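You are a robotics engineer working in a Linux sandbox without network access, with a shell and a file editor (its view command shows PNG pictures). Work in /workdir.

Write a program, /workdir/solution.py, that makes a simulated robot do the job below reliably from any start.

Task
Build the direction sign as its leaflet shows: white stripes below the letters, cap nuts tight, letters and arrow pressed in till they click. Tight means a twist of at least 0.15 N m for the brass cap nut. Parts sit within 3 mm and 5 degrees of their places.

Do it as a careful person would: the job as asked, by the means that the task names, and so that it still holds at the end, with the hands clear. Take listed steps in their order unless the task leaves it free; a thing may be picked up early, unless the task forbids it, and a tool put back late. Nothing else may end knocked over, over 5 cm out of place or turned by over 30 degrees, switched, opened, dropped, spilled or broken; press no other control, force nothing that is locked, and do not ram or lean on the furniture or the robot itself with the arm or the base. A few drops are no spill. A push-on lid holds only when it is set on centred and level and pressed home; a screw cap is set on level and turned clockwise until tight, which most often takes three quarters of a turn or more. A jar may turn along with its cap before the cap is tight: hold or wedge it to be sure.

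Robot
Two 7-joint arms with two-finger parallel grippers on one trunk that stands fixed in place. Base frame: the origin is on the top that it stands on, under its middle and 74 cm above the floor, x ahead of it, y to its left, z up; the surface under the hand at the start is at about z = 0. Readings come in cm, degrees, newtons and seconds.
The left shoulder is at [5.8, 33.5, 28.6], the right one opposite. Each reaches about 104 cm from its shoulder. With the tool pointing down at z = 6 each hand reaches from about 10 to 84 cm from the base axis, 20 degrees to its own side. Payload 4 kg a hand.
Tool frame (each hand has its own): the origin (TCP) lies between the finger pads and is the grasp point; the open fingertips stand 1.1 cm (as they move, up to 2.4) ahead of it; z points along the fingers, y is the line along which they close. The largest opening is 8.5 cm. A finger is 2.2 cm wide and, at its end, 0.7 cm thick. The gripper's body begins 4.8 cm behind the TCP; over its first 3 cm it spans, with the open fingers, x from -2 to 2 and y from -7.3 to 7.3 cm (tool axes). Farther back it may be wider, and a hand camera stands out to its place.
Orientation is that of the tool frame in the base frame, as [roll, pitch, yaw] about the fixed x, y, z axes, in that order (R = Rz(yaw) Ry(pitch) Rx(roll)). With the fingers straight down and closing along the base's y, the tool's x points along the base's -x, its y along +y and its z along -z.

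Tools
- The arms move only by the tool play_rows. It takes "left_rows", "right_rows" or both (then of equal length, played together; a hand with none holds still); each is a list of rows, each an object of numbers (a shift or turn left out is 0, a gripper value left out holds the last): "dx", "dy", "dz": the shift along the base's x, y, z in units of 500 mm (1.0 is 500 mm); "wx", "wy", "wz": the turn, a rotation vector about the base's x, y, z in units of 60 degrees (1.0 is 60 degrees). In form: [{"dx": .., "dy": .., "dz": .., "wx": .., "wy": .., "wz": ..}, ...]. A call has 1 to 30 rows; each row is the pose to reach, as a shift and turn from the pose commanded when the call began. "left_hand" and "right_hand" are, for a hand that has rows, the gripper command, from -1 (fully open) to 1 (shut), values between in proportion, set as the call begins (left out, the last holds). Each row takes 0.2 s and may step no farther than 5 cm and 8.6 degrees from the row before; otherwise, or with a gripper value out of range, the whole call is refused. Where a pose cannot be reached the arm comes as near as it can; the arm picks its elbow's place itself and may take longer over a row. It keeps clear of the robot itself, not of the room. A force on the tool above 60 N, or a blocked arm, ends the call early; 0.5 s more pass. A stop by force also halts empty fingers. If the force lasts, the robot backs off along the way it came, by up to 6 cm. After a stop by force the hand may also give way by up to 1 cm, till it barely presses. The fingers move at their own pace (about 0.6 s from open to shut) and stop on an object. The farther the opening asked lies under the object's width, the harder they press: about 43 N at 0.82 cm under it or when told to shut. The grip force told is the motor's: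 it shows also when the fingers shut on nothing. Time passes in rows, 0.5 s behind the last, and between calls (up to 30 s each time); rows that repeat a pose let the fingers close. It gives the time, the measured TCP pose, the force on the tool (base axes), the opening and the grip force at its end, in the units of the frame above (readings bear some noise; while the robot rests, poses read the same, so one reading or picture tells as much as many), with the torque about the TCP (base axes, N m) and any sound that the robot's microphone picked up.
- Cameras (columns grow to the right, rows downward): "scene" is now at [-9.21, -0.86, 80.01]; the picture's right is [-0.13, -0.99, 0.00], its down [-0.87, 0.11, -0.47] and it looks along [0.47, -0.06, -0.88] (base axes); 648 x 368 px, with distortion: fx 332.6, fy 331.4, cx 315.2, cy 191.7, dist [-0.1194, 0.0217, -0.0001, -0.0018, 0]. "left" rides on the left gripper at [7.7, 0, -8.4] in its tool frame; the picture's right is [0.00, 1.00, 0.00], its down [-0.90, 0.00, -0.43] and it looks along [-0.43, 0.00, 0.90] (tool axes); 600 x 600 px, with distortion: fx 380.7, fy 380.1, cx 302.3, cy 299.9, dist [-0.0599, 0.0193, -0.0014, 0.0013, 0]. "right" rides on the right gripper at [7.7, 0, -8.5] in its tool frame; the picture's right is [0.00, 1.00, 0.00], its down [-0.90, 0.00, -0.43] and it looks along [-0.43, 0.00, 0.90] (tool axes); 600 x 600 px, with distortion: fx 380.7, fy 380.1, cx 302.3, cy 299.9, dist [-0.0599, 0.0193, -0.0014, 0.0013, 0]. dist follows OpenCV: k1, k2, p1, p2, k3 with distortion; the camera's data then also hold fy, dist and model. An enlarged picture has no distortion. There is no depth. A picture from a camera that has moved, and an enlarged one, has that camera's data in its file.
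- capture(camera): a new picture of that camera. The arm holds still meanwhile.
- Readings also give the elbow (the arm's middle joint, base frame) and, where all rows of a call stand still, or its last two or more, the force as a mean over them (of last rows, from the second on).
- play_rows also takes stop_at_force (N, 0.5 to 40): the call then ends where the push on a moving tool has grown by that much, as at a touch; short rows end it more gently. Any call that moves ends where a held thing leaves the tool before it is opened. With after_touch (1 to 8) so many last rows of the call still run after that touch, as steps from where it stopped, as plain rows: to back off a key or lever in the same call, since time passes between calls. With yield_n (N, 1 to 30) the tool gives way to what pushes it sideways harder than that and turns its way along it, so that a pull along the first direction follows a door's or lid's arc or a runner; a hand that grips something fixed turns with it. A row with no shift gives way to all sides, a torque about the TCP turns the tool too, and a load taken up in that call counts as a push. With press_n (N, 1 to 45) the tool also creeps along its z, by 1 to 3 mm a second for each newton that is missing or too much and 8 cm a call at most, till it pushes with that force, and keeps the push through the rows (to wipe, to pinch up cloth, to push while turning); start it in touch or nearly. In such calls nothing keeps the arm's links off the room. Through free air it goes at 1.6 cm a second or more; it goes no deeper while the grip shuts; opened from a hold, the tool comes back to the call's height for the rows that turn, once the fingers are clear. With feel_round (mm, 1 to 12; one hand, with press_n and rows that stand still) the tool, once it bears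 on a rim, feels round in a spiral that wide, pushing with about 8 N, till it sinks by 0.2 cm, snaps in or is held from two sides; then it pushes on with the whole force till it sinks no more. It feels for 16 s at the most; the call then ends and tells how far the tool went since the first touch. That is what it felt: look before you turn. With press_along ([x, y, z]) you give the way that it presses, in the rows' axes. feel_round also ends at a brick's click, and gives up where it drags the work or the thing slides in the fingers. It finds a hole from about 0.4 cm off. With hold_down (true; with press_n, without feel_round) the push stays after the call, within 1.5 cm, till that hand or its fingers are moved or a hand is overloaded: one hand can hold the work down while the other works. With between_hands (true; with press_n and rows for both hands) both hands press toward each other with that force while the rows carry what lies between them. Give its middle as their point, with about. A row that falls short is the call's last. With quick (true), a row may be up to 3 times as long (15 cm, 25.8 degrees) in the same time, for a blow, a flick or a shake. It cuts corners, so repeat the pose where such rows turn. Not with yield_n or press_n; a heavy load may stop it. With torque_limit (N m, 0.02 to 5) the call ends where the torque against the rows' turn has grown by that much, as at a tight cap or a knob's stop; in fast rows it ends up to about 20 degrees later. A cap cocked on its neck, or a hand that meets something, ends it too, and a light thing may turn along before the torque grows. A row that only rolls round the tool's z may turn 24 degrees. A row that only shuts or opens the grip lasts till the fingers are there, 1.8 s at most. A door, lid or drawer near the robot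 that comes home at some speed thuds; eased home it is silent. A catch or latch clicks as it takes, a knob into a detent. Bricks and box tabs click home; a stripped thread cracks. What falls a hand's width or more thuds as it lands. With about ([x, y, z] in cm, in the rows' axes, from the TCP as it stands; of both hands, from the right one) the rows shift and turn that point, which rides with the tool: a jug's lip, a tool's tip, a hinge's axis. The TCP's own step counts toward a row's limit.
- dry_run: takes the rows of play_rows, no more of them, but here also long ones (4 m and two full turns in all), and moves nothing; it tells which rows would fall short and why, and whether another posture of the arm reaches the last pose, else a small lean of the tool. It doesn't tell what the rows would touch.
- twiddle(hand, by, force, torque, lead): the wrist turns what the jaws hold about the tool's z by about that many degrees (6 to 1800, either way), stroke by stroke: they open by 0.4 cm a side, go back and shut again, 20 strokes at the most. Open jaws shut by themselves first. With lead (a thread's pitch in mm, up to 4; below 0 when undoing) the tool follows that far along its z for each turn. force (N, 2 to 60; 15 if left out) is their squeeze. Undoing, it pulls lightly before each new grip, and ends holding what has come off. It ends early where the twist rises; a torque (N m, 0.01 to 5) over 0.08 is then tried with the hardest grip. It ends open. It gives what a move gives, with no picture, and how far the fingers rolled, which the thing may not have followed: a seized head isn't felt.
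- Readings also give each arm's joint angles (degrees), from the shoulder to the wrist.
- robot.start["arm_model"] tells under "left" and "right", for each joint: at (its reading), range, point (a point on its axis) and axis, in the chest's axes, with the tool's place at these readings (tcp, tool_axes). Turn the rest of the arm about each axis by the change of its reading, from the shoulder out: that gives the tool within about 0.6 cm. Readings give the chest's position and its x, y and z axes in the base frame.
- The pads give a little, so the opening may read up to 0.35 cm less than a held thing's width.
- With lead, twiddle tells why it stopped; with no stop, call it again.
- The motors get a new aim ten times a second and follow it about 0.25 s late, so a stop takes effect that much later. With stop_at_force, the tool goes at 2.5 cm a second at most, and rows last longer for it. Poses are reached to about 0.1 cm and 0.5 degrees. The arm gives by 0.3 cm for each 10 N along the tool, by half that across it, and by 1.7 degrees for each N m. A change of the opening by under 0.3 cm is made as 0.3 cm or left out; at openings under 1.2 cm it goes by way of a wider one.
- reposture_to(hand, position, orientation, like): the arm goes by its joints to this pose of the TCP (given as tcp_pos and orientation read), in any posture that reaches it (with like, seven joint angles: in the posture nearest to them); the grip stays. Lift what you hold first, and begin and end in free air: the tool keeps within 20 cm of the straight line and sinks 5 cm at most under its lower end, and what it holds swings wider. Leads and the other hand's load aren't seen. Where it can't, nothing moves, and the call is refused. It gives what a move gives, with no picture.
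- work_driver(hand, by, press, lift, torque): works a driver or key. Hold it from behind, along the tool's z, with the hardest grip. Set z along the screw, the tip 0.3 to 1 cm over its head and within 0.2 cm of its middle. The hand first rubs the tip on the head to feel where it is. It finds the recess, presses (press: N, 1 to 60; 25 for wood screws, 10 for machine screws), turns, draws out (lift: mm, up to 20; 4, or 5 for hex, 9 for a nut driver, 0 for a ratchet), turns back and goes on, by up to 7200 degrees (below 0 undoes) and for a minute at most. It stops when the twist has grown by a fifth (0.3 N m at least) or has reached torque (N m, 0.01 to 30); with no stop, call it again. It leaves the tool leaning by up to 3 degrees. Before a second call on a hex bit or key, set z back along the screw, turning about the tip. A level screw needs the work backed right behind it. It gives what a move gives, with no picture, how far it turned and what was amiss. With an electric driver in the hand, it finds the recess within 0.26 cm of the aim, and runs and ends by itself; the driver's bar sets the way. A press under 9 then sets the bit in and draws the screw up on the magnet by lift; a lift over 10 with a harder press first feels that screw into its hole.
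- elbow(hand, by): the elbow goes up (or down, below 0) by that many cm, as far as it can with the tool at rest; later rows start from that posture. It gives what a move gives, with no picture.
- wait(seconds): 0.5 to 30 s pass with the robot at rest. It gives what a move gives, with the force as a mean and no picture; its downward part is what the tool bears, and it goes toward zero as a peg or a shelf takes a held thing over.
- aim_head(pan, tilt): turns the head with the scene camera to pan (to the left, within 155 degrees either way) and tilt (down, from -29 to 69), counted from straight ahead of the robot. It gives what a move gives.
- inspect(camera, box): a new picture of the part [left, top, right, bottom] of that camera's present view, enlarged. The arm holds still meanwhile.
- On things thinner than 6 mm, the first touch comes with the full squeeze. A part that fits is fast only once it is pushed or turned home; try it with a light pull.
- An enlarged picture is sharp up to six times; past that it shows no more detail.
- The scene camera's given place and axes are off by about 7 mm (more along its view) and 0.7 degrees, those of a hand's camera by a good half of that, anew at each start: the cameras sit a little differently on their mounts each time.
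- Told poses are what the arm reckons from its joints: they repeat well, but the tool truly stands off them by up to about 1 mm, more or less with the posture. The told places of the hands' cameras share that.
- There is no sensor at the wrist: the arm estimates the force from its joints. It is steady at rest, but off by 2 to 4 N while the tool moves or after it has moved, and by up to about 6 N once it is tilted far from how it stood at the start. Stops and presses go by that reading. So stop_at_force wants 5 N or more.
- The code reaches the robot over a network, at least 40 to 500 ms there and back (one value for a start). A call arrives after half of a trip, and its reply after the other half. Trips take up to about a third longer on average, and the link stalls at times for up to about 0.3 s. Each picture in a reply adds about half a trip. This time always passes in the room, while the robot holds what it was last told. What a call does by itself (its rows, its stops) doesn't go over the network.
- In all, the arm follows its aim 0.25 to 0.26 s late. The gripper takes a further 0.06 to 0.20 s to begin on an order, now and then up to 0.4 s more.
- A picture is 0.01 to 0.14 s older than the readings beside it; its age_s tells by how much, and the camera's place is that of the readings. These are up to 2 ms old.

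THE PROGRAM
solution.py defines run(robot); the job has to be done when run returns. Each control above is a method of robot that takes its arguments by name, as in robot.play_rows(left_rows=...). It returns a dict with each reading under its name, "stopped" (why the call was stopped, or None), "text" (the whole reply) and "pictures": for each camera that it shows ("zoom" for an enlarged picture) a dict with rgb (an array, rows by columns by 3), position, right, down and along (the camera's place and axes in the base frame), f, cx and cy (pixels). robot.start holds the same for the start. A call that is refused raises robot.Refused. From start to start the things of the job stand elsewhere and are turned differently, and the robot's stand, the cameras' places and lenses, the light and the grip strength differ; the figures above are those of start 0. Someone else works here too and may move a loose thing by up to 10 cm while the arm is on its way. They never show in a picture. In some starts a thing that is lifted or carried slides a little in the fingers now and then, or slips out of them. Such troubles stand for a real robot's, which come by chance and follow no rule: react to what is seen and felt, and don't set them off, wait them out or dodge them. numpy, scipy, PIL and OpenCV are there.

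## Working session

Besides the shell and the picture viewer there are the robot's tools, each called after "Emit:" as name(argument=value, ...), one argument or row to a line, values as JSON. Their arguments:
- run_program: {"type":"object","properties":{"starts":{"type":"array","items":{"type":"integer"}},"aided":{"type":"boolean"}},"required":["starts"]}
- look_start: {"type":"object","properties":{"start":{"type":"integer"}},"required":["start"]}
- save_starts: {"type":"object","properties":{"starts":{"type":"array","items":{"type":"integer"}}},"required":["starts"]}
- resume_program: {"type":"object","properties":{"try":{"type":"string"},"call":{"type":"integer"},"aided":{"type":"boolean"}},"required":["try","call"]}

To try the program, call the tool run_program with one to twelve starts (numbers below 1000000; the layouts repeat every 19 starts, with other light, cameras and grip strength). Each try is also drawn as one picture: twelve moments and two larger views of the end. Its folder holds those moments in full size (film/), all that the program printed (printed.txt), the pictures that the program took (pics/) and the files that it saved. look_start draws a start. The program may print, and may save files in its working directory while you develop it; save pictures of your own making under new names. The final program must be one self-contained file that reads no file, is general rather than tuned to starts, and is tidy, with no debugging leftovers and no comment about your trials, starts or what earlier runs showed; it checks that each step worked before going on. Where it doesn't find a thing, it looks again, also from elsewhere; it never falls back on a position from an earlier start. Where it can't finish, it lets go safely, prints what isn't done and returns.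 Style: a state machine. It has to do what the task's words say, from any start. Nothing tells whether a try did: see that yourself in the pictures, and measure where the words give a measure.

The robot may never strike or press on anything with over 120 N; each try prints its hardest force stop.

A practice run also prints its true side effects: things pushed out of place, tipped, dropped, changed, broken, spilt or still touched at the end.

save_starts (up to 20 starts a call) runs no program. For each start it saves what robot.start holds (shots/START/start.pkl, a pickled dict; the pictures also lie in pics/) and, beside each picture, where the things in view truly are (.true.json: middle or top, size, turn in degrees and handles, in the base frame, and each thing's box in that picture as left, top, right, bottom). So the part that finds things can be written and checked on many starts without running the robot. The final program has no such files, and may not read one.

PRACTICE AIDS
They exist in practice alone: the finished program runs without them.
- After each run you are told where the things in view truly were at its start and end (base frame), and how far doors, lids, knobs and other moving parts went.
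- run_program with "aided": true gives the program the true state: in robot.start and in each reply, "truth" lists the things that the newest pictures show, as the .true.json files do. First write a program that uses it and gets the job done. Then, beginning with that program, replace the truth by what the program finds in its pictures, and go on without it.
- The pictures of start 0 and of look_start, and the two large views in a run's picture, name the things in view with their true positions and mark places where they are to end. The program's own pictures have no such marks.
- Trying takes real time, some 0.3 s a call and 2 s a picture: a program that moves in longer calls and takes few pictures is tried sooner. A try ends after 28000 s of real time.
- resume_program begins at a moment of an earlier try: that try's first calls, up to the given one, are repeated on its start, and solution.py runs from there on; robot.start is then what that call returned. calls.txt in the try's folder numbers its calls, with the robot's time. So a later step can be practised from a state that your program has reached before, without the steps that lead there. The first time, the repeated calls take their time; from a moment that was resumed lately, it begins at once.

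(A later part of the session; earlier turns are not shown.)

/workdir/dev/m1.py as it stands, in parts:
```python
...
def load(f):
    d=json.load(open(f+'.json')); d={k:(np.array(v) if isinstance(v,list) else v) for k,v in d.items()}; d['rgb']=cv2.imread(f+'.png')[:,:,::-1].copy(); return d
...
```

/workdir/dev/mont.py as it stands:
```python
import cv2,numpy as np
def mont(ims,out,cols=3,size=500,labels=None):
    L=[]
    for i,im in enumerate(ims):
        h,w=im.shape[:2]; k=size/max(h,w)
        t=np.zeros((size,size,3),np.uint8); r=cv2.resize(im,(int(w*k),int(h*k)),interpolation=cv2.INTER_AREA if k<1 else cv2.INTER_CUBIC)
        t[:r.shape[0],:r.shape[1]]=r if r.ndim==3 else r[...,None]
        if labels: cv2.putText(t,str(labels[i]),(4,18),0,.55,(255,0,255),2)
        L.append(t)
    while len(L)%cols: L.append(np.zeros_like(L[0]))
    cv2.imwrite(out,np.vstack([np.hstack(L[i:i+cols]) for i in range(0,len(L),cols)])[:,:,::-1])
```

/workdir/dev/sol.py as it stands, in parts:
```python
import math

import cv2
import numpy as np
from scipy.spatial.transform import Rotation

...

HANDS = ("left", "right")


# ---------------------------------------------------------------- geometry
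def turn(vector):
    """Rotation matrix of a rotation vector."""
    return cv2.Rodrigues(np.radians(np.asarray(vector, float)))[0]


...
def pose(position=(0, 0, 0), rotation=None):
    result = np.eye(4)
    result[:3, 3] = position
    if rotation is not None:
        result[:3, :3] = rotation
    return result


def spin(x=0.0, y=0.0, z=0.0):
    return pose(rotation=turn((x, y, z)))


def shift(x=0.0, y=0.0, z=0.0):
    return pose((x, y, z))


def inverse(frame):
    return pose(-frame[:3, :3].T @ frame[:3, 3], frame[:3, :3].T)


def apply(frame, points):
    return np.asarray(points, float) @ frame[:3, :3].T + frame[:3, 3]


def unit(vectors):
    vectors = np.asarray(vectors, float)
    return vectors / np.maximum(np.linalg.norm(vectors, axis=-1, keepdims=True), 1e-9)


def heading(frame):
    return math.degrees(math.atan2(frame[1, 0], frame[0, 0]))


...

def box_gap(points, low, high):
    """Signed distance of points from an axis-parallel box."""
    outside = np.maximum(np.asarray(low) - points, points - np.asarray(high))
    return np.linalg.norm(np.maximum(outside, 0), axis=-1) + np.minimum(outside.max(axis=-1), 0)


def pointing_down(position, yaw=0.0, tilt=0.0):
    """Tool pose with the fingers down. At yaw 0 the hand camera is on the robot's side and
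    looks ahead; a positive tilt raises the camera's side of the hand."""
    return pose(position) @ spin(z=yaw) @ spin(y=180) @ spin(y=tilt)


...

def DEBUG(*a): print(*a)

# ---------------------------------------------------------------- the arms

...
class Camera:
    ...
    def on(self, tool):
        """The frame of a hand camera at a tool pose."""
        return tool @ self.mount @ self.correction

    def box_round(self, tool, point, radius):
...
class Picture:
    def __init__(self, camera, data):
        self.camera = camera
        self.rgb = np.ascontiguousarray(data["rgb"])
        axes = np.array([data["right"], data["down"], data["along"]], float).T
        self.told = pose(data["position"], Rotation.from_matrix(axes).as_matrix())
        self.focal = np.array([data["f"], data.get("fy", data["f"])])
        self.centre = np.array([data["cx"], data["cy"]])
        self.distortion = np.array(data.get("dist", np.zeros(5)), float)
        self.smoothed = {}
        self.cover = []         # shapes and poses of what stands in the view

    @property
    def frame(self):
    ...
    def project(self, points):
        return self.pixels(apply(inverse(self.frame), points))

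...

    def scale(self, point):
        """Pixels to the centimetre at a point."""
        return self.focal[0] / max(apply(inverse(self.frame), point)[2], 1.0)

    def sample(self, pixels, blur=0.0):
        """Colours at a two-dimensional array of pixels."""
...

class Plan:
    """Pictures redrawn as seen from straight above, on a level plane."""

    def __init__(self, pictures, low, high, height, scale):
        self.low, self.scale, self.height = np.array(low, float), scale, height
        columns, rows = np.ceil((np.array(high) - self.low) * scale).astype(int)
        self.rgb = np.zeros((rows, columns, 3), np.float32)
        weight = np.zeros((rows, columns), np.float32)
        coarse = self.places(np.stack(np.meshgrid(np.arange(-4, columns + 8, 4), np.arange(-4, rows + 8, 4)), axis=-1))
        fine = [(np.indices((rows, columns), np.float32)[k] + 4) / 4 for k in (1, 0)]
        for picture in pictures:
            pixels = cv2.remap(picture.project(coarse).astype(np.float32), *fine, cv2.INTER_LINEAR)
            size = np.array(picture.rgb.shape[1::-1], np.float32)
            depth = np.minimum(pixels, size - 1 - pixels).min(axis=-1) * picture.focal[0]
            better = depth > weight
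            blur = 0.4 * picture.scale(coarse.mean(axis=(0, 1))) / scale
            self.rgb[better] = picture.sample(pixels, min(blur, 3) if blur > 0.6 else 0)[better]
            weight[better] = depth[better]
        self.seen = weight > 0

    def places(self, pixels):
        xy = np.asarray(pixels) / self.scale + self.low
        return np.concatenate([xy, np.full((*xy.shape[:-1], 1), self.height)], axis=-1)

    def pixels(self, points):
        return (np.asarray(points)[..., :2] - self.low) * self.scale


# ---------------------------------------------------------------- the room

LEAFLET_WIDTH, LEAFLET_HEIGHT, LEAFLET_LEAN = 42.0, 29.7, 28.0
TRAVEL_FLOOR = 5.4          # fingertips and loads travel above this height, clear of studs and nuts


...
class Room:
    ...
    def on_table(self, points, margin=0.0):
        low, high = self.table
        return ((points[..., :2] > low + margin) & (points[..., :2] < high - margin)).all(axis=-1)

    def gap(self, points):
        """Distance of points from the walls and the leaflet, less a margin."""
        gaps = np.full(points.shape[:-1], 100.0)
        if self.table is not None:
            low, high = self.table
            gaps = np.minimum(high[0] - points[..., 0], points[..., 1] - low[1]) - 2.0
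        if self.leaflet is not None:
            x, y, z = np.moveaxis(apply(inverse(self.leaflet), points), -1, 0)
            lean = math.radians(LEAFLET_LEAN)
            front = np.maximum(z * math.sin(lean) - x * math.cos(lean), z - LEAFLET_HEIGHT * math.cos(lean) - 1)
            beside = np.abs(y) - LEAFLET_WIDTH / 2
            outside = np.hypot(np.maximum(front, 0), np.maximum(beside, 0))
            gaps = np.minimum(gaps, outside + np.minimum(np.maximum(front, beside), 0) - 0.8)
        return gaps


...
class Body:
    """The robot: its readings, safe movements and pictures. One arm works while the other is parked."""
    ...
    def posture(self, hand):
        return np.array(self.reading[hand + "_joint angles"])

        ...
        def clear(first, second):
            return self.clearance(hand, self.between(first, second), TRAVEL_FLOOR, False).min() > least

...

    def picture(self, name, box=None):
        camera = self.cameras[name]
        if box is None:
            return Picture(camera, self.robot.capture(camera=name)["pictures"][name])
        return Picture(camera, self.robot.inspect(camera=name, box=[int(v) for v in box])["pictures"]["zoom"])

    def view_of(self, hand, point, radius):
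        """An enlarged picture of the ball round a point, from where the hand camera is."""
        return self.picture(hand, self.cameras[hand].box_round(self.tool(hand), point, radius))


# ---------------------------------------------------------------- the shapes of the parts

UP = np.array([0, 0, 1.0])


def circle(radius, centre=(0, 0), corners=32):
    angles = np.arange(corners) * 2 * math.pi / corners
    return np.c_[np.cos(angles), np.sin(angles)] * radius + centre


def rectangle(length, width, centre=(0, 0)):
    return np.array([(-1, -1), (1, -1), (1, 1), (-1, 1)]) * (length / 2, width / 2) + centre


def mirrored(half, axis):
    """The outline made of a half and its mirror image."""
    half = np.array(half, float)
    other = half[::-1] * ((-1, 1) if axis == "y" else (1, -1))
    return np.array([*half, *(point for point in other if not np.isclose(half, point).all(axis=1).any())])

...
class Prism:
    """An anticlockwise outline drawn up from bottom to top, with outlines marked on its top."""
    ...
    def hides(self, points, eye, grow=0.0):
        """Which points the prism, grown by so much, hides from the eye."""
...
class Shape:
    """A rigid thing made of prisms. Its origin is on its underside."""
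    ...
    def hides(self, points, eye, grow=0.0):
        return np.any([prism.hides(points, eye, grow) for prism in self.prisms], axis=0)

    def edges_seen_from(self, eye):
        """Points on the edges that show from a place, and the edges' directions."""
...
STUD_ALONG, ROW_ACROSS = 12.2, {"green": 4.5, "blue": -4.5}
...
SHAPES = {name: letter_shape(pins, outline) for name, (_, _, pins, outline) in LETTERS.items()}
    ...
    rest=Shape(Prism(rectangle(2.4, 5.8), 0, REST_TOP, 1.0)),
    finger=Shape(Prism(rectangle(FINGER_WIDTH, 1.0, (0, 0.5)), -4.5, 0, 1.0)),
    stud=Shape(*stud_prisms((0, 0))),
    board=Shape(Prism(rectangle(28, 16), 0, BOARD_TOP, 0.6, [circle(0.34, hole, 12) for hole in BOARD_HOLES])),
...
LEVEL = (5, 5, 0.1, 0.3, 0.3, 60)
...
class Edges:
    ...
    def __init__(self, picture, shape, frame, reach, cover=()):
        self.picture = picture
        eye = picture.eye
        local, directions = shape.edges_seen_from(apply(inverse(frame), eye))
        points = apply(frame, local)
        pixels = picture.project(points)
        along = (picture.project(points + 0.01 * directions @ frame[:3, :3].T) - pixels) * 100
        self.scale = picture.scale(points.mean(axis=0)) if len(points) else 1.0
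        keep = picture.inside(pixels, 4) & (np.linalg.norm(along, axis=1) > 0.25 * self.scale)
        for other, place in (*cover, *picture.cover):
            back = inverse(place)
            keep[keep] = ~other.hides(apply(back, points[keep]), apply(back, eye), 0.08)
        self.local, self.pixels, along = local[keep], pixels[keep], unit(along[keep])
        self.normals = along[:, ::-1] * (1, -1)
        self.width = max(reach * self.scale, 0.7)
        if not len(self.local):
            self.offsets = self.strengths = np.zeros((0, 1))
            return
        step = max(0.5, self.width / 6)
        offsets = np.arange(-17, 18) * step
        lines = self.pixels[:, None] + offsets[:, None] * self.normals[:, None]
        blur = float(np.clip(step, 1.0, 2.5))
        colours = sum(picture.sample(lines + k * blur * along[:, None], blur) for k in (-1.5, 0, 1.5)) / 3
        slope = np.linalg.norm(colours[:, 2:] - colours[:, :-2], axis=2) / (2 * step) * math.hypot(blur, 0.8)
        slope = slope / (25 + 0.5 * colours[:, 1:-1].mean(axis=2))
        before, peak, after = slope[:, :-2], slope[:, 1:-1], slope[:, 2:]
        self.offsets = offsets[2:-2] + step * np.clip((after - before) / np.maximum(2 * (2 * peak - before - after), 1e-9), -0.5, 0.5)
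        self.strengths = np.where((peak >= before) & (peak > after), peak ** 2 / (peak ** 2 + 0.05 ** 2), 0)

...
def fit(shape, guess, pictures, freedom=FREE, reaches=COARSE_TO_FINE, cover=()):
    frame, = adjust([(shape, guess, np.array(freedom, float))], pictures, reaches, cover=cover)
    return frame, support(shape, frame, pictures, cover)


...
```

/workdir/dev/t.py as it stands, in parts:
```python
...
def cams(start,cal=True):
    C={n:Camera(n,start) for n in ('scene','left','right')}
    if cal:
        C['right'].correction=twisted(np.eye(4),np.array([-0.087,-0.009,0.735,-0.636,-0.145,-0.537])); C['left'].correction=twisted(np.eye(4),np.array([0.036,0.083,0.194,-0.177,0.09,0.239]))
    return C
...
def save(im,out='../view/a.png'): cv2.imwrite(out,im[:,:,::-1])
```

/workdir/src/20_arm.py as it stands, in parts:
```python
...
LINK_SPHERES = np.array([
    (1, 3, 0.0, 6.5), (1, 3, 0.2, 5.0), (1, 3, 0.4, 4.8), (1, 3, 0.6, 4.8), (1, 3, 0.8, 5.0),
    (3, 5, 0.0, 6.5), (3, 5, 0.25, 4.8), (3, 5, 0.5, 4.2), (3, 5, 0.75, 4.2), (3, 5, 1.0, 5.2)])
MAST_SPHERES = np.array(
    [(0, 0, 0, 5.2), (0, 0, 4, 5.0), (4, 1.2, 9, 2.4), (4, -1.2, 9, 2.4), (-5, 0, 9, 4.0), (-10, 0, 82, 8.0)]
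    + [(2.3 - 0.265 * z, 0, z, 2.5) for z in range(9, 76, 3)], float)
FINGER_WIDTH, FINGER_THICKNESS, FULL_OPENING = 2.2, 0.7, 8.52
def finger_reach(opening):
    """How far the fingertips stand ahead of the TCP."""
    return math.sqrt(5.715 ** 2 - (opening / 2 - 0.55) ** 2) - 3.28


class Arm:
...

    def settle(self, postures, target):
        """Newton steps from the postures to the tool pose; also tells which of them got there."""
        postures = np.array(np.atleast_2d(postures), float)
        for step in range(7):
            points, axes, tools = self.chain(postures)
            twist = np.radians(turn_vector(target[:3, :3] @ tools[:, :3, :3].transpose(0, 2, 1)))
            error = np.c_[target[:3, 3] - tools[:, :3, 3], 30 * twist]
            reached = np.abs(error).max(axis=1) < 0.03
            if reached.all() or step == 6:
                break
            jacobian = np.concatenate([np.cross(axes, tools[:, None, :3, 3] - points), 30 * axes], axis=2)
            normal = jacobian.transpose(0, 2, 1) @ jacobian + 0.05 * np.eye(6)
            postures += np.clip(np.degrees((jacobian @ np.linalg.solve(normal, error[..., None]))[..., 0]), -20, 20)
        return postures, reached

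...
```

View /workdir/view/a.png

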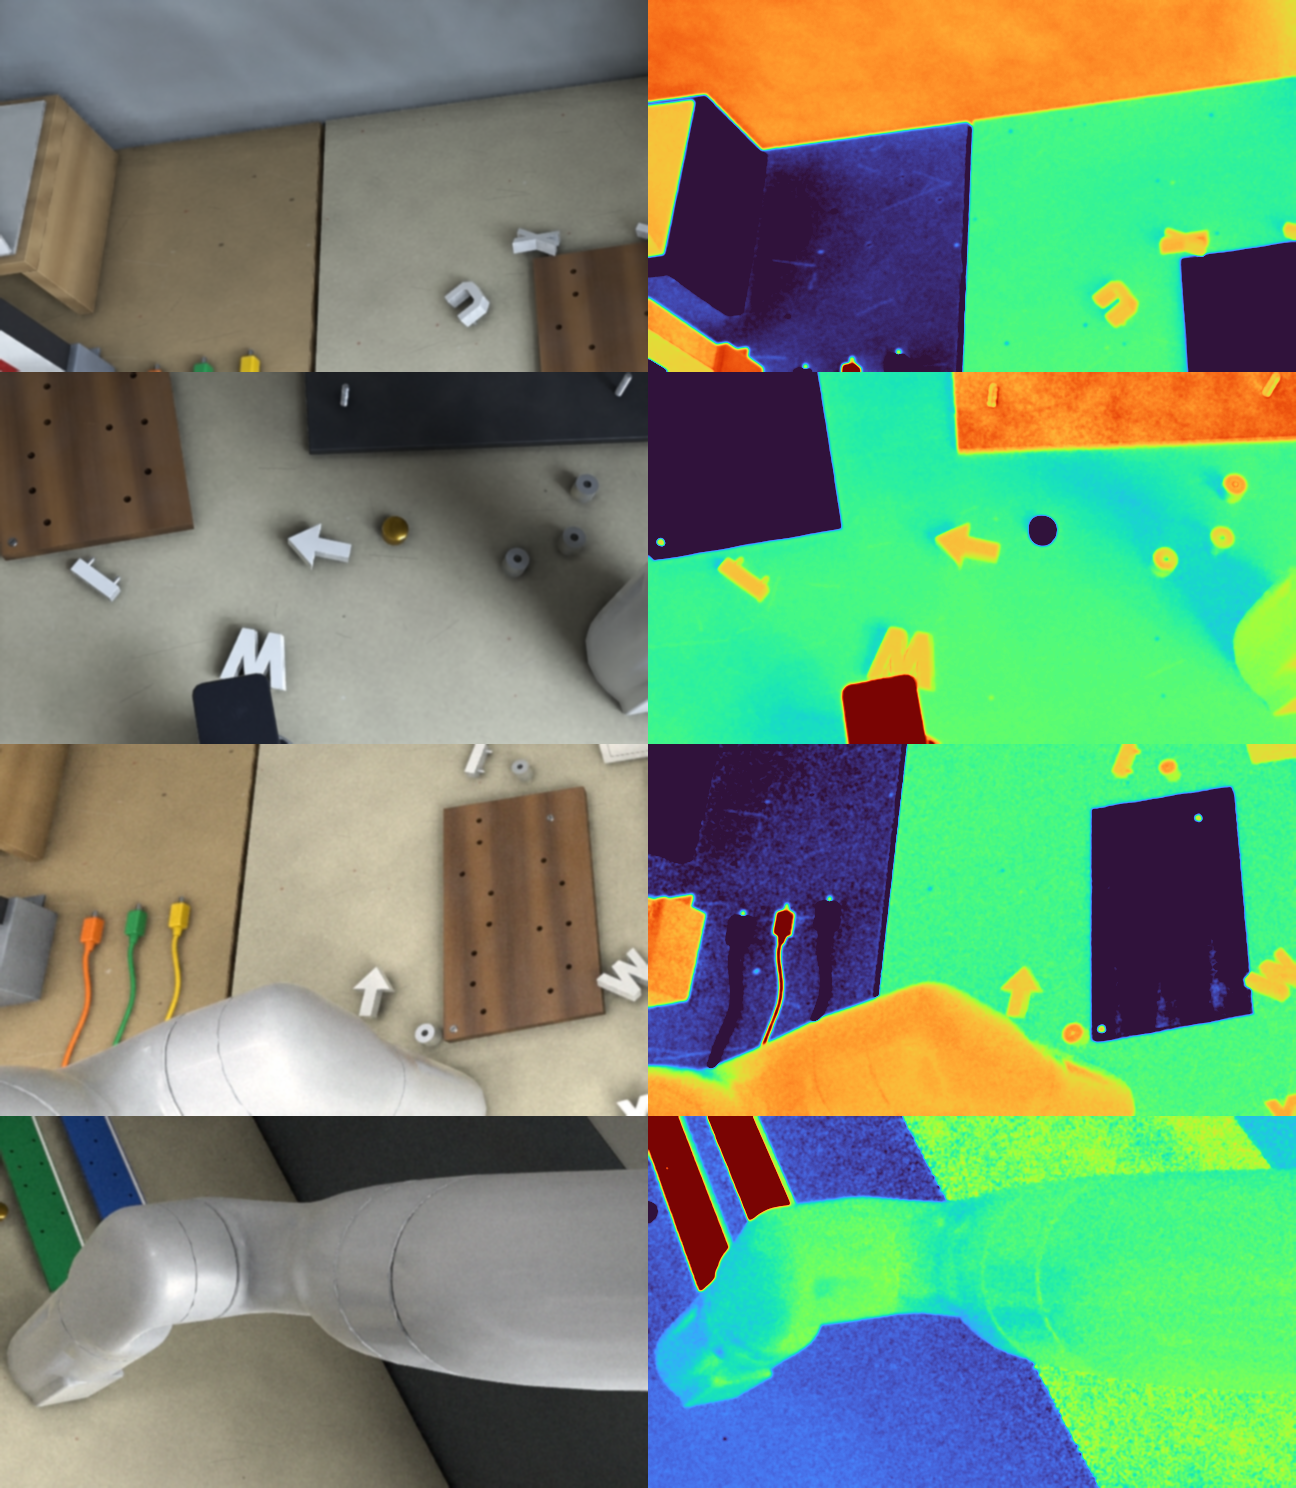

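```bash
cd /workdir; ls src
cd dev; cat > t2.py <<'EOF'
from t import *
S=pickle.load(open('../runs/006_start0/S.pkl','rb'))
st=pickle.load(open('../shots/0/start.pkl','rb')); C=cams(st)
R=pickle.load(open('../runs/008_start0/S.pkl','rb'))
G=pickle.load(open('../runs/007_start0/S.pkl','rb')); print(list(G))
ims=[S['L0']['rgb'],S['S3']['rgb'],R['wide']['rgb']]
mont(ims,'../view/a.png',3,600)
EOF
python3 t2.py
```

```text
10_geometry.py
20_arm.py
25_pictures.py
30_body.py
40_shapes.py
45_fitting.py
50_bench.py
55_grasps.py
['mast1', 'mast2', 'mast3', 'g-1', 'g-0.5', 'g0', 'g0.25', 'g0.5', 'g0.75', 'g0.9', 'g1', 'grip1', 'grip2']
```

View /workdir/view/a.png

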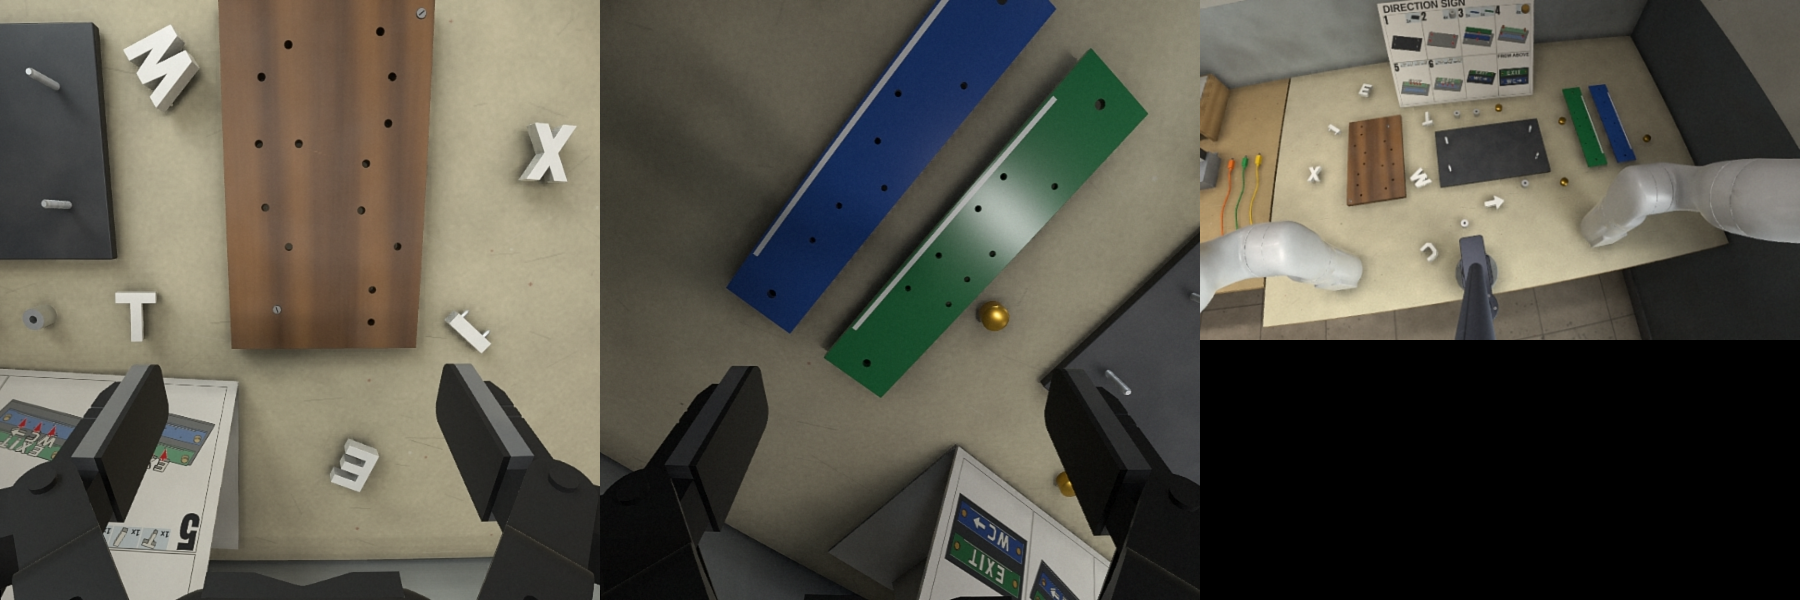

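```bash
cd /workdir; python3 - <<'EOF'
s=open('src/40_shapes.py').read()
s=s.replace('''    finger=Shape(Prism(rectangle(FINGER_WIDTH, 1.0, (0, 0.5)), -4.5, 0, 1.0)),
''','''    finger=Shape(Prism(rectangle(FINGER_WIDTH, 0.85, (0, 0.425)), -4.0, 0, 1.0),
                 Prism(rectangle(3.0, 3.0, (0, 1.9)), -8.0, -3.3, 1.0)),
    palm=Shape(Prism(rectangle(4.6, 12), -9.0, -4.6, 1.0)),
    leaflet=Shape(Prism([(0, 0), (16, 0), LEAFLET_TOP], -LEAFLET_WIDTH / 2, LEAFLET_WIDTH / 2, 1.0)),
''')
s=s.replace('''    def gap(self, points):
        return np.min([prism.gap''','''    @functools.cached_property
    def filling(self):
        """Points evenly spread through the shape."""
        axes = [np.arange(low + 0.03, high, 0.11) for low, high in zip(self.low, self.high)]
        points = np.stack(np.meshgrid(*axes), axis=-1).reshape(-1, 3)
        return points[self.gap(points) < 0.01]

    @functools.cached_property
    def skin(self):
        return self.filling[self.gap(self.filling) > -0.13]

    def gap(self, points):
        return np.min([prism.gap''')
open('src/40_shapes.py','w').write(s)
s=open('src/10_geometry.py').read()
s=s.replace("import math\n","import functools\nimport math\n").replace("from scipy.spatial.transform","from scipy.spatial import ConvexHull\nfrom scipy.spatial.transform")
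s=s.replace("\ndef DEBUG(*a): print(*a)\n","")
s=s.replace('''def box_gap(''','''def ramp(values, zero, one):
    return np.clip((values - zero) / (one - zero), 0, 1)


def box_gap(''')
s=s.replace('HANDS = ("left", "right")\n','HANDS = ("left", "right")\nUP = np.array([0, 0, 1.0])\n')
open('src/10_geometry.py','w').write(s)
s=open('src/40_shapes.py').read()
s=s.replace("UP = np.array([0, 0, 1.0])\n\n\n","")
open('src/40_shapes.py','w').write(s)
s=open('src/30_body.py').read()
s=s.replace("LEAFLET_WIDTH, LEAFLET_HEIGHT, LEAFLET_LEAN = 42.0, 29.7, 28.0\n","LEAFLET_WIDTH, LEAFLET_TOP = 42.0, (13.9, 26.2)        # its top edge is so far behind and above its foot\n")
s=s.replace('''            lean = math.radians(LEAFLET_LEAN)
            front = np.maximum(z * math.sin(lean) - x * math.cos(lean), z - LEAFLET_HEIGHT * math.cos(lean) - 1)
''','''            sine, cosine = unit(LEAFLET_TOP)
            front = np.maximum(z * sine - x * cosine, z - LEAFLET_TOP[1] - 1)
''')
a=s.index("    def picture(self, name")
s=s[:a]+'''    def picture(self, name, box=None):
        """A picture, or an enlarged part of it, with what the robot and the leaflet cover in it."""
        if box is None:
            data = self.robot.capture(camera=name)["pictures"][name]
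        else:
            data = self.robot.inspect(camera=name, box=[int(v) for v in box])["pictures"]["zoom"]
        return self.covered(Picture(self.cameras[name], data))

    def covered(self, picture):
        spheres = [MAST_SPHERES[MAST_SPHERES[:, 2] < 70]]
        for hand, arm in self.arms.items():
            spheres += [arm.foot_spheres, arm.outline_spheres(self.posture(hand), hand != picture.camera.name)]
        picture.spheres = np.concatenate(spheres)
        if self.room.leaflet is not None:
            picture.cover.append((SHAPES["leaflet"], self.room.leaflet @ spin(x=90)))
        if picture.camera.name in HANDS:
            tool, opening = self.tool(picture.camera.name), self.opening(picture.camera.name)
            picture.cover += [(SHAPES["finger"], tool @ spin(z=side) @ shift(0, opening / 2, finger_reach(opening)))
                              for side in (0, 180)] + [(SHAPES["palm"], tool)]
        return picture

    def view_of(self, hand, point, radius):
        """An enlarged picture of the ball round a point, from where the hand camera is."""
        return self.picture(hand, self.cameras[hand].box_round(self.tool(hand), point, radius))

    def viewpoint(self, hand, point, away, yaw, tilt=0.0):
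        """The tool pose from which the hand camera has a point clear of the fingers, so far away."""
        tool = pointing_down((0, 0, 0), yaw, tilt)
        return pose(point - apply(self.cameras[hand].on(tool), away * unit((0, -0.2, 1)))) @ tool
'''
open('src/30_body.py','w').write(s)
s=open('src/20_arm.py').read()
s=s.replace('''    def settle(self''','''    def outline_spheres(self, posture, with_hand):
        """Spheres close enough together to tell what the arm hides."""
        centres, radii = self.spheres(posture)
        spheres, links = np.c_[centres[0], radii], len(LINK_SPHERES)
        halfway = (spheres[:links - 1] + spheres[1:links]) / 2
        return np.concatenate([spheres[:None if with_hand else links], halfway])

    def settle(self''')
open('src/20_arm.py','w').write(s)
s=open('src/25_pictures.py').read()
s=s.replace('''        self.cover = []         # shapes and poses of what stands in the view
''','''        self.cover = []                     # shapes and poses of what stands in the view
        self.spheres = np.zeros((0, 4))     # and the robot's arms and mast
''')
s=s.replace('''    def scale(self, point):''','''    def shows(self, points, cover=(), grow=0.08):
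        """Which of the points lie in the picture with nothing in front of them."""
        eye = self.eye
        shown = self.inside(self.project(points), 4)
        centres = self.spheres[:, :3] - eye
        rays = points[shown] - eye
        along = np.clip(unit(rays) @ centres.T, 0, np.linalg.norm(rays, axis=1)[:, None])
        aside = np.sum(centres ** 2, axis=1) - 2 * along * (unit(rays) @ centres.T) + along ** 2
        shown[shown] = (aside > (self.spheres[:, 3] + grow) ** 2).all(axis=1)
        for shape, frame in (*cover, *self.cover):
            back = inverse(frame)
            shown[shown] = ~shape.hides(apply(back, points[shown]), apply(back, eye), grow)
        return shown

    def scale(self, point):''')
a=s.index("class Plan:")
s=s[:a]+'''class Plan:
    """A part of a picture redrawn as seen from straight above, on a level plane."""

    def __init__(self, picture, low, high, height, scale):
        self.picture, self.low, self.scale, self.height = picture, np.array(low, float), scale, height
        self.columns, self.rows = np.ceil((np.array(high) - self.low) * scale).astype(int)
        self.coarse = self.places(np.stack(np.meshgrid(np.arange(-3, self.columns + 6, 3), np.arange(-3, self.rows + 6, 3)), axis=-1))
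        self.visible = self.clear_of((), 0.4)
        blur = 0.4 * picture.scale(self.coarse.mean(axis=(0, 1))) / scale
        logs = np.log(picture.sample(self.refined(picture.project(self.coarse)), np.clip(blur, 1, 4)) + 8)
        self.colours = np.stack([logs[..., 2] - logs[..., 0], logs[..., 1] - logs[..., 0], logs.mean(axis=-1)])

    def refined(self, coarse):
        rows, columns = (np.indices((self.rows, self.columns), np.float32) + 3) / 3
        return cv2.remap(coarse.astype(np.float32), columns, rows, cv2.INTER_LINEAR)

    def clear_of(self, cover, grow):
        return self.refined(self.picture.shows(self.coarse.reshape(-1, 3), cover, grow).reshape(self.coarse.shape[:2])) > 0.6

    def places(self, pixels):
        xy = np.asarray(pixels) / self.scale + self.low
        return np.concatenate([xy, np.full((*xy.shape[:-1], 1), self.height)], axis=-1)

    def pixels(self, points):
        """Where points of any height show on the plan."""
        eye = self.picture.eye
        rays = points - eye
        return (eye[:2] + rays[..., :2] * ((self.height - eye[2]) / rays[..., 2:]) - self.low) * self.scale

    def unlike(self, table):
        """How much bluer, greener and brighter than the cells that show the table each cell is."""
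        return self.colours - np.median(self.colours[:, table], axis=1)[:, None, None]
'''
open('src/25_pictures.py','w').write(s)
s=open('src/45_fitting.py').read()
s=s.replace('''        keep = picture.inside(pixels, 4) & (np.linalg.norm(along, axis=1) > 0.25 * self.scale)
        for other, place in (*cover, *picture.cover):
            back = inverse(place)
            keep[keep] = ~other.hides(apply(back, points[keep]), apply(back, eye), 0.08)
''','''        keep = picture.shows(points, cover) & (np.linalg.norm(along, axis=1) > 0.25 * self.scale)
''').replace('''        eye = picture.eye
        local, directions = shape.edges_seen_from(apply(inverse(frame), eye))''','''        local, directions = shape.edges_seen_from(apply(inverse(frame), picture.eye))''')
open('src/45_fitting.py','w').write(s)
EOF
cat > src/60_finding.py <<'EOF'

# ---------------------------------------------------------------- finding the large things

def likeness(kind, bluer, greener, brighter):
    """From 0 to 1, how much colours, taken relative to the table's, look like a kind of thing."""
    if kind == "green":
        return ramp(greener, 0.15, 0.4) * ramp(greener - bluer, -0.25, -0.05)
    if kind == "blue":
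        return ramp(bluer, 0.5, 0.8) * ramp(bluer - greener, 0.25, 0.45)
    if kind == "board":
        return ramp(greener, -0.08, -0.18)
    if kind == "nut":
        return ramp(bluer, -0.6, -0.9) * ramp(greener - 0.3 * bluer, -0.05, 0.05)
    grey = ramp(bluer, 0.04, 0.12) * ramp(bluer, 0.65, 0.5) * ramp(greener, 0.35, 0.25)
    return grey * ramp(brighter, -0.1, -0.4) if kind == "plate" else grey


def best_patch(plan, evidence, length, width, yaws):
    """The rectangle that stands out most from the rim round it, and by how much, up to 1."""
    signed = ((2 * evidence - 1) * plan.visible).astype(np.float32)
    half = math.ceil((math.hypot(length, width) / 2 + 2.5) * plan.scale)
    offsets = np.stack(np.meshgrid(*[np.arange(-half, half + 1) / plan.scale] * 2), axis=-1)
    best = (-1.0, None)
    for yaw in yaws:
        gaps = box_gap(offsets @ turn((0, 0, yaw))[:2, :2], (-length / 2, -width / 2), (length / 2, width / 2))
        inside = ramp(gaps * plan.scale, 0.5, -0.5)
        rim = (gaps < 1.5) - inside
        kernel = (inside / inside.sum() - rim / rim.sum()) / 2
        _, score, _, pixel = cv2.minMaxLoc(cv2.filter2D(signed, -1, kernel, borderType=cv2.BORDER_CONSTANT))
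        if score > best[0]:
            best = (score, pose(plan.places(pixel) * (1, 1, 0)) @ spin(z=yaw))
    return best


def table_cells(plan, room):
    """Cells that most likely show the bare table."""
    places = plan.places(np.moveaxis(np.indices((plan.rows, plan.columns))[::-1], 0, -1))
    cells = plan.visible & (room.on_table(places) if room.table else box_gap(places, (0, -40, -9), (50, 40, 9)) < 0)
    if cells.sum() < 50:
        return cells
    bluer, greener, brighter = plan.colours
    cells &= (greener > -0.2) & (greener < 0.15) & (brighter > np.percentile(brighter[cells], 80) - 0.7)
    counts, bins = np.histogram(bluer[cells], np.arange(-0.8, 0.3, 0.02))
    return cells & (np.abs(bluer - bins[np.convolve(counts, (1, 2, 3, 2, 1), "same").argmax()]) < 0.08)


def find_large(kind, picture, room, low, high, level=0.0):
    """The pose of the board, the plate or a slat that lies between two corners, or None."""
    shape = SHAPES[kind]
    plan = Plan(picture, low, high, level + shape.top, 2.5)
    table = table_cells(plan, room)
    if not table.any():
        return None
    yaws = (0,) if kind == "board" else range(-180, 0, 3)
    score, frame = best_patch(plan, likeness(kind, *plan.unlike(table)), *(shape.high - shape.low)[:2], yaws)
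    DEBUG("large", kind, round(score, 2))
    if score < 0.5:
        return None
    ways = [shift(z=level) @ frame @ spin(z=yaw) for yaw in ((0, 180) if kind in ROW_ACROSS else (0,))]
    return max((fit(shape, way, [picture], LEVEL, (0.4, 0.3, 0.2, 0.1, 0.05)) for way in ways), key=lambda found: found[1])[0]


def find_leaflet(picture, room):
    """The frame in the middle of the leaflet's foot, or None."""
    low, high = room.table
    plan = Plan(picture, (15, low[1]), high, 0.0, 2.5)
    bluer, greener, brighter = plan.unlike(table_cells(plan, room))
    paper = ramp(bluer, 0.03, 0.09) * ramp(bluer, 0.45, 0.35) * ramp(brighter, -0.6, -0.35)
    signed = ((2 * paper - 1) * plan.visible).astype(np.float32)
    offsets = np.stack(np.meshgrid(*[np.arange(-62, 63) / plan.scale] * 2), axis=-1)
    best = (0.4, None)
    for yaw in np.arange(-30, 30.1, 1.5):
        x, y = np.moveaxis(offsets @ turn((0, 0, yaw))[:2, :2], -1, 0)
        sheet = (x > 0) & (x < 2.5) & (np.abs(y) < LEAFLET_WIDTH / 2)
        rim = (x > -1.5) & (x < 2.5) & (np.abs(y) < LEAFLET_WIDTH / 2 + 2) & ~sheet
        kernel = (sheet / sheet.sum() - rim / rim.sum()) / 2
        _, score, _, pixel = cv2.minMaxLoc(cv2.filter2D(signed, -1, kernel, borderType=cv2.BORDER_CONSTANT))
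        if score > best[0]:
            best = (score, pose(plan.places(pixel)) @ spin(z=yaw))
    DEBUG("leaflet", round(best[0], 2))
    return best[1]
EOF
cat > src/00_debug.py <<'EOF'
DEBUG = print
EOF
cat > mk.sh <<'EOF'
#!/bin/bash
# ./mk.sh [exp.py]: debug build; ./mk.sh -f: final build without the DEBUG lines
cd /workdir
if [ "$1" = -f ]; then cat src/[1-9]*.py | grep -v '^ *DEBUG' > solution.py
else cat src/[1-9]*.py src/00_debug.py > solution.py; cp solution.py dev/sol.py; for f in "$@"; do cat "$f" >> solution.py; done; fi
python3 -m py_compile solution.py && wc -l solution.py
EOF
./mk.sh; cd dev; cat >> t.py <<'EOF'
class FakeRobot:
    Refused=Exception
    def __init__(s,start): s.start=start
def lines(pic,items,k=1):
    im=cv2.resize(pic.rgb,None,fx=k,fy=k,interpolation=cv2.INTER_CUBIC) if k!=1 else pic.rgb.copy()
    for sh,T in items:
        l,_=sh.edges_seen_from(apply(inverse(T),pic.eye))
        for u,v in (pic.project(apply(T,l))+.5)*k-.5:
            if abs(u)<1e4 and abs(v)<1e4: cv2.circle(im,(int(u*16),int(v*16)),12,(255,0,0),-1,cv2.LINE_AA,4)
    return im
EOF
cat > t2.py <<'EOF'
from t import *
import sol,glob
sc=[]; sol.DEBUG=lambda *a: sc.append(a[-1])
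ims=[]
for n in range(19):
    st=pickle.load(open(f'../shots/{n}/start.pkl','rb')); b=Body(FakeRobot(st)); t=time.time(); sc.clear()
    p=b.covered(Picture(b.cameras['scene'],st['pictures']['scene']))
    B=find_large('board',p,b.room,(-5,-90),(80,80))
    b.room.table=(B[:2,3]+(-42.1,-93.5),B[:2,3]+(38.2,32))
    F={k:find_large(k,p,b.room,*b.room.table,level=l) for k,l in (('plate',0),('green',1.6),('blue',1.6))}
    L=find_leaflet(p,b.room)
    print(n,sc,B[:2,3].round(1),[(f[:2,3].round(1).tolist(),round(heading(f))) if f is not None else None for f in (*F.values(),L)],round(time.time()-t,1))
    ims.append(lines(p,[(SHAPES[k],f) for k,f in F.items() if f is not None]+[(SHAPES['board'],B)]+([(SHAPES['leaflet'],L@spin(x=90))] if L is not None else []))[:300,100:580])
save(np.vstack([np.hstack(ims[k:k+4]) for k in (0,4,8,12)]))
EOF
python3 t2.py
```

```text
1284 solution.py
0 [0.9, 0.91, 0.86, 0.78, 0.89] [36.  25.3] [([32.6, -8.3], -91), ([36.3, -37.4], 0), ([36.3, -46.4], 0), ([52.6, -3.8], -3)] 1.4
1 [0.91, 0.93, 0.58, 0.23, 0.88] [35.3  9.9] [([28.9, -26.5], -17), ([35.6, -51.0], 0), None, ([50.6, -23.6], 2)] 1.2
2 [0.9, 0.93, 0.86, 0.68, 0.84] [36.7 23.5] [([31.9, -9.2], -89), ([37.2, -39.1], 0), ([37.3, -48.1], 0), ([52.6, -6.8], -3)] 1.4
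3 [0.87, 0.87, 0.82, 0.84, 0.87] [38.1 27.5] [([34.5, -4.3], -91), ([38.1, -35.2], -1), ([38.1, -44.3], -1), ([55.0, -4.0], 0)] 1.4
4 [0.9, 0.93, 0.78, 0.44, 0.85] [25.8 24. ] [([32.1, -6.8], -91), ([27.5, -37.7], 1), None, ([43.4, -7.5], 2)] 1.3
5 [0.91, 0.91, 0.82, 0.6, 0.87] [36.7 17.4] [([35.5, -20.1], -87), ([37.9, -45.2], 0), ([38.3, -54.4], 0), ([54.2, -14.1], 0)] 1.3
6 [0.92, 0.94, 0.89, 0.77, 0.92] [37.  19.2] [([22.8, -13.5], -84), ([37.8, -42.1], 0), ([37.9, -50.9], 0), ([54.2, -12.3], 0)] 1.4
7 [0.89, 0.94, 0.81, 0.36, 0.88] [35.7 17.1] [([32.8, -13.7], -89), ([36.3, -43.6], -1), None, ([52.6, -14.8], 2)] 1.2
8 [0.91, 0.93, 0.84, 0.74, 0.86] [35.6 18.9] [([32.5, -13.4], -92), ([36.9, -42.7], 0), ([36.8, -51.8], 0), ([52.6, -12.6], 0)] 1.2
9 [0.86, 0.93, 0.84, 0.69, 0.9] [36.  17.8] [([34.0, -14.5], -92), ([36.7, -44.0], -1), ([36.7, -53.0], -1), ([53.4, -15.3], 0)] 1.3
10 [0.89, 0.95, 0.77, 0.54, 0.92] [35.2 13.4] [([32.3, -19.7], -93), ([36.5, -48.0], 0), ([36.6, -57.1], 1), ([52.6, -18.9], 0)] 1.4
11 [0.82, 0.91, 0.89, 0.88, 0.9] [35.8 38.8] [([26.4, 4.0], -64), ([35.9, -23.2], -1), ([35.7, -32.2], -1), ([45.0, 4.5], -4)] 1.4
12 [0.9, 0.89, 0.89, 0.8, 0.88] [32.4 29.3] [([23.6, 0.3], -3), ([33.0, -32.2], -1), ([33.0, -41.0], -1), ([47.4, -6.2], -3)] 1.4
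13 [0.9, 0.95, 0.89, 0.84, 0.9] [36.  29.6] [([31.0, -1.5], -84), ([36.5, -32.0], 0), ([36.6, -40.8], 0), ([53.0, -1.9], 0)] 1.3
14 [0.9, 0.92, 0.88, 0.83, 0.9] [35.8 27.5] [([33.7, -4.2], -93), ([36.3, -34.2], -1), ([36.2, -43.2], 0), ([52.6, -4.4], 0)] 1.3
15 [0.91, 0.86, 0.6, 0.25, 0.89] [36.7  8.9] [([35.7, -26.8], -98), ([38.4, -53.4], 0), None, ([49.0, -26.6], 0)] 1.3
16 [0.86, 0.94, 0.85, 0.67, 0.91] [35.2 18.6] [([33.6, -10.5], -91), ([36.7, -42.9], 1), ([36.6, -51.7], 1), ([52.6, -12.5], 0)] 1.4
17 [0.91, 0.9, 0.87, 0.88, 0.83] [36.7 30.4] [([33.5, -1.4], -90), ([37.7, -32.0], 0), ([37.8, -41.2], 0), ([53.8, -1.1], 0)] 1.4
18 [0.88, 0.89, 0.8, 0.66, 0.85] [31.  24.8] [([27.9, -7.9], -89), ([32.2, -38.8], 1), ([32.8, -47.9], 1), ([45.8, -8.7], -2)] 1.4
```

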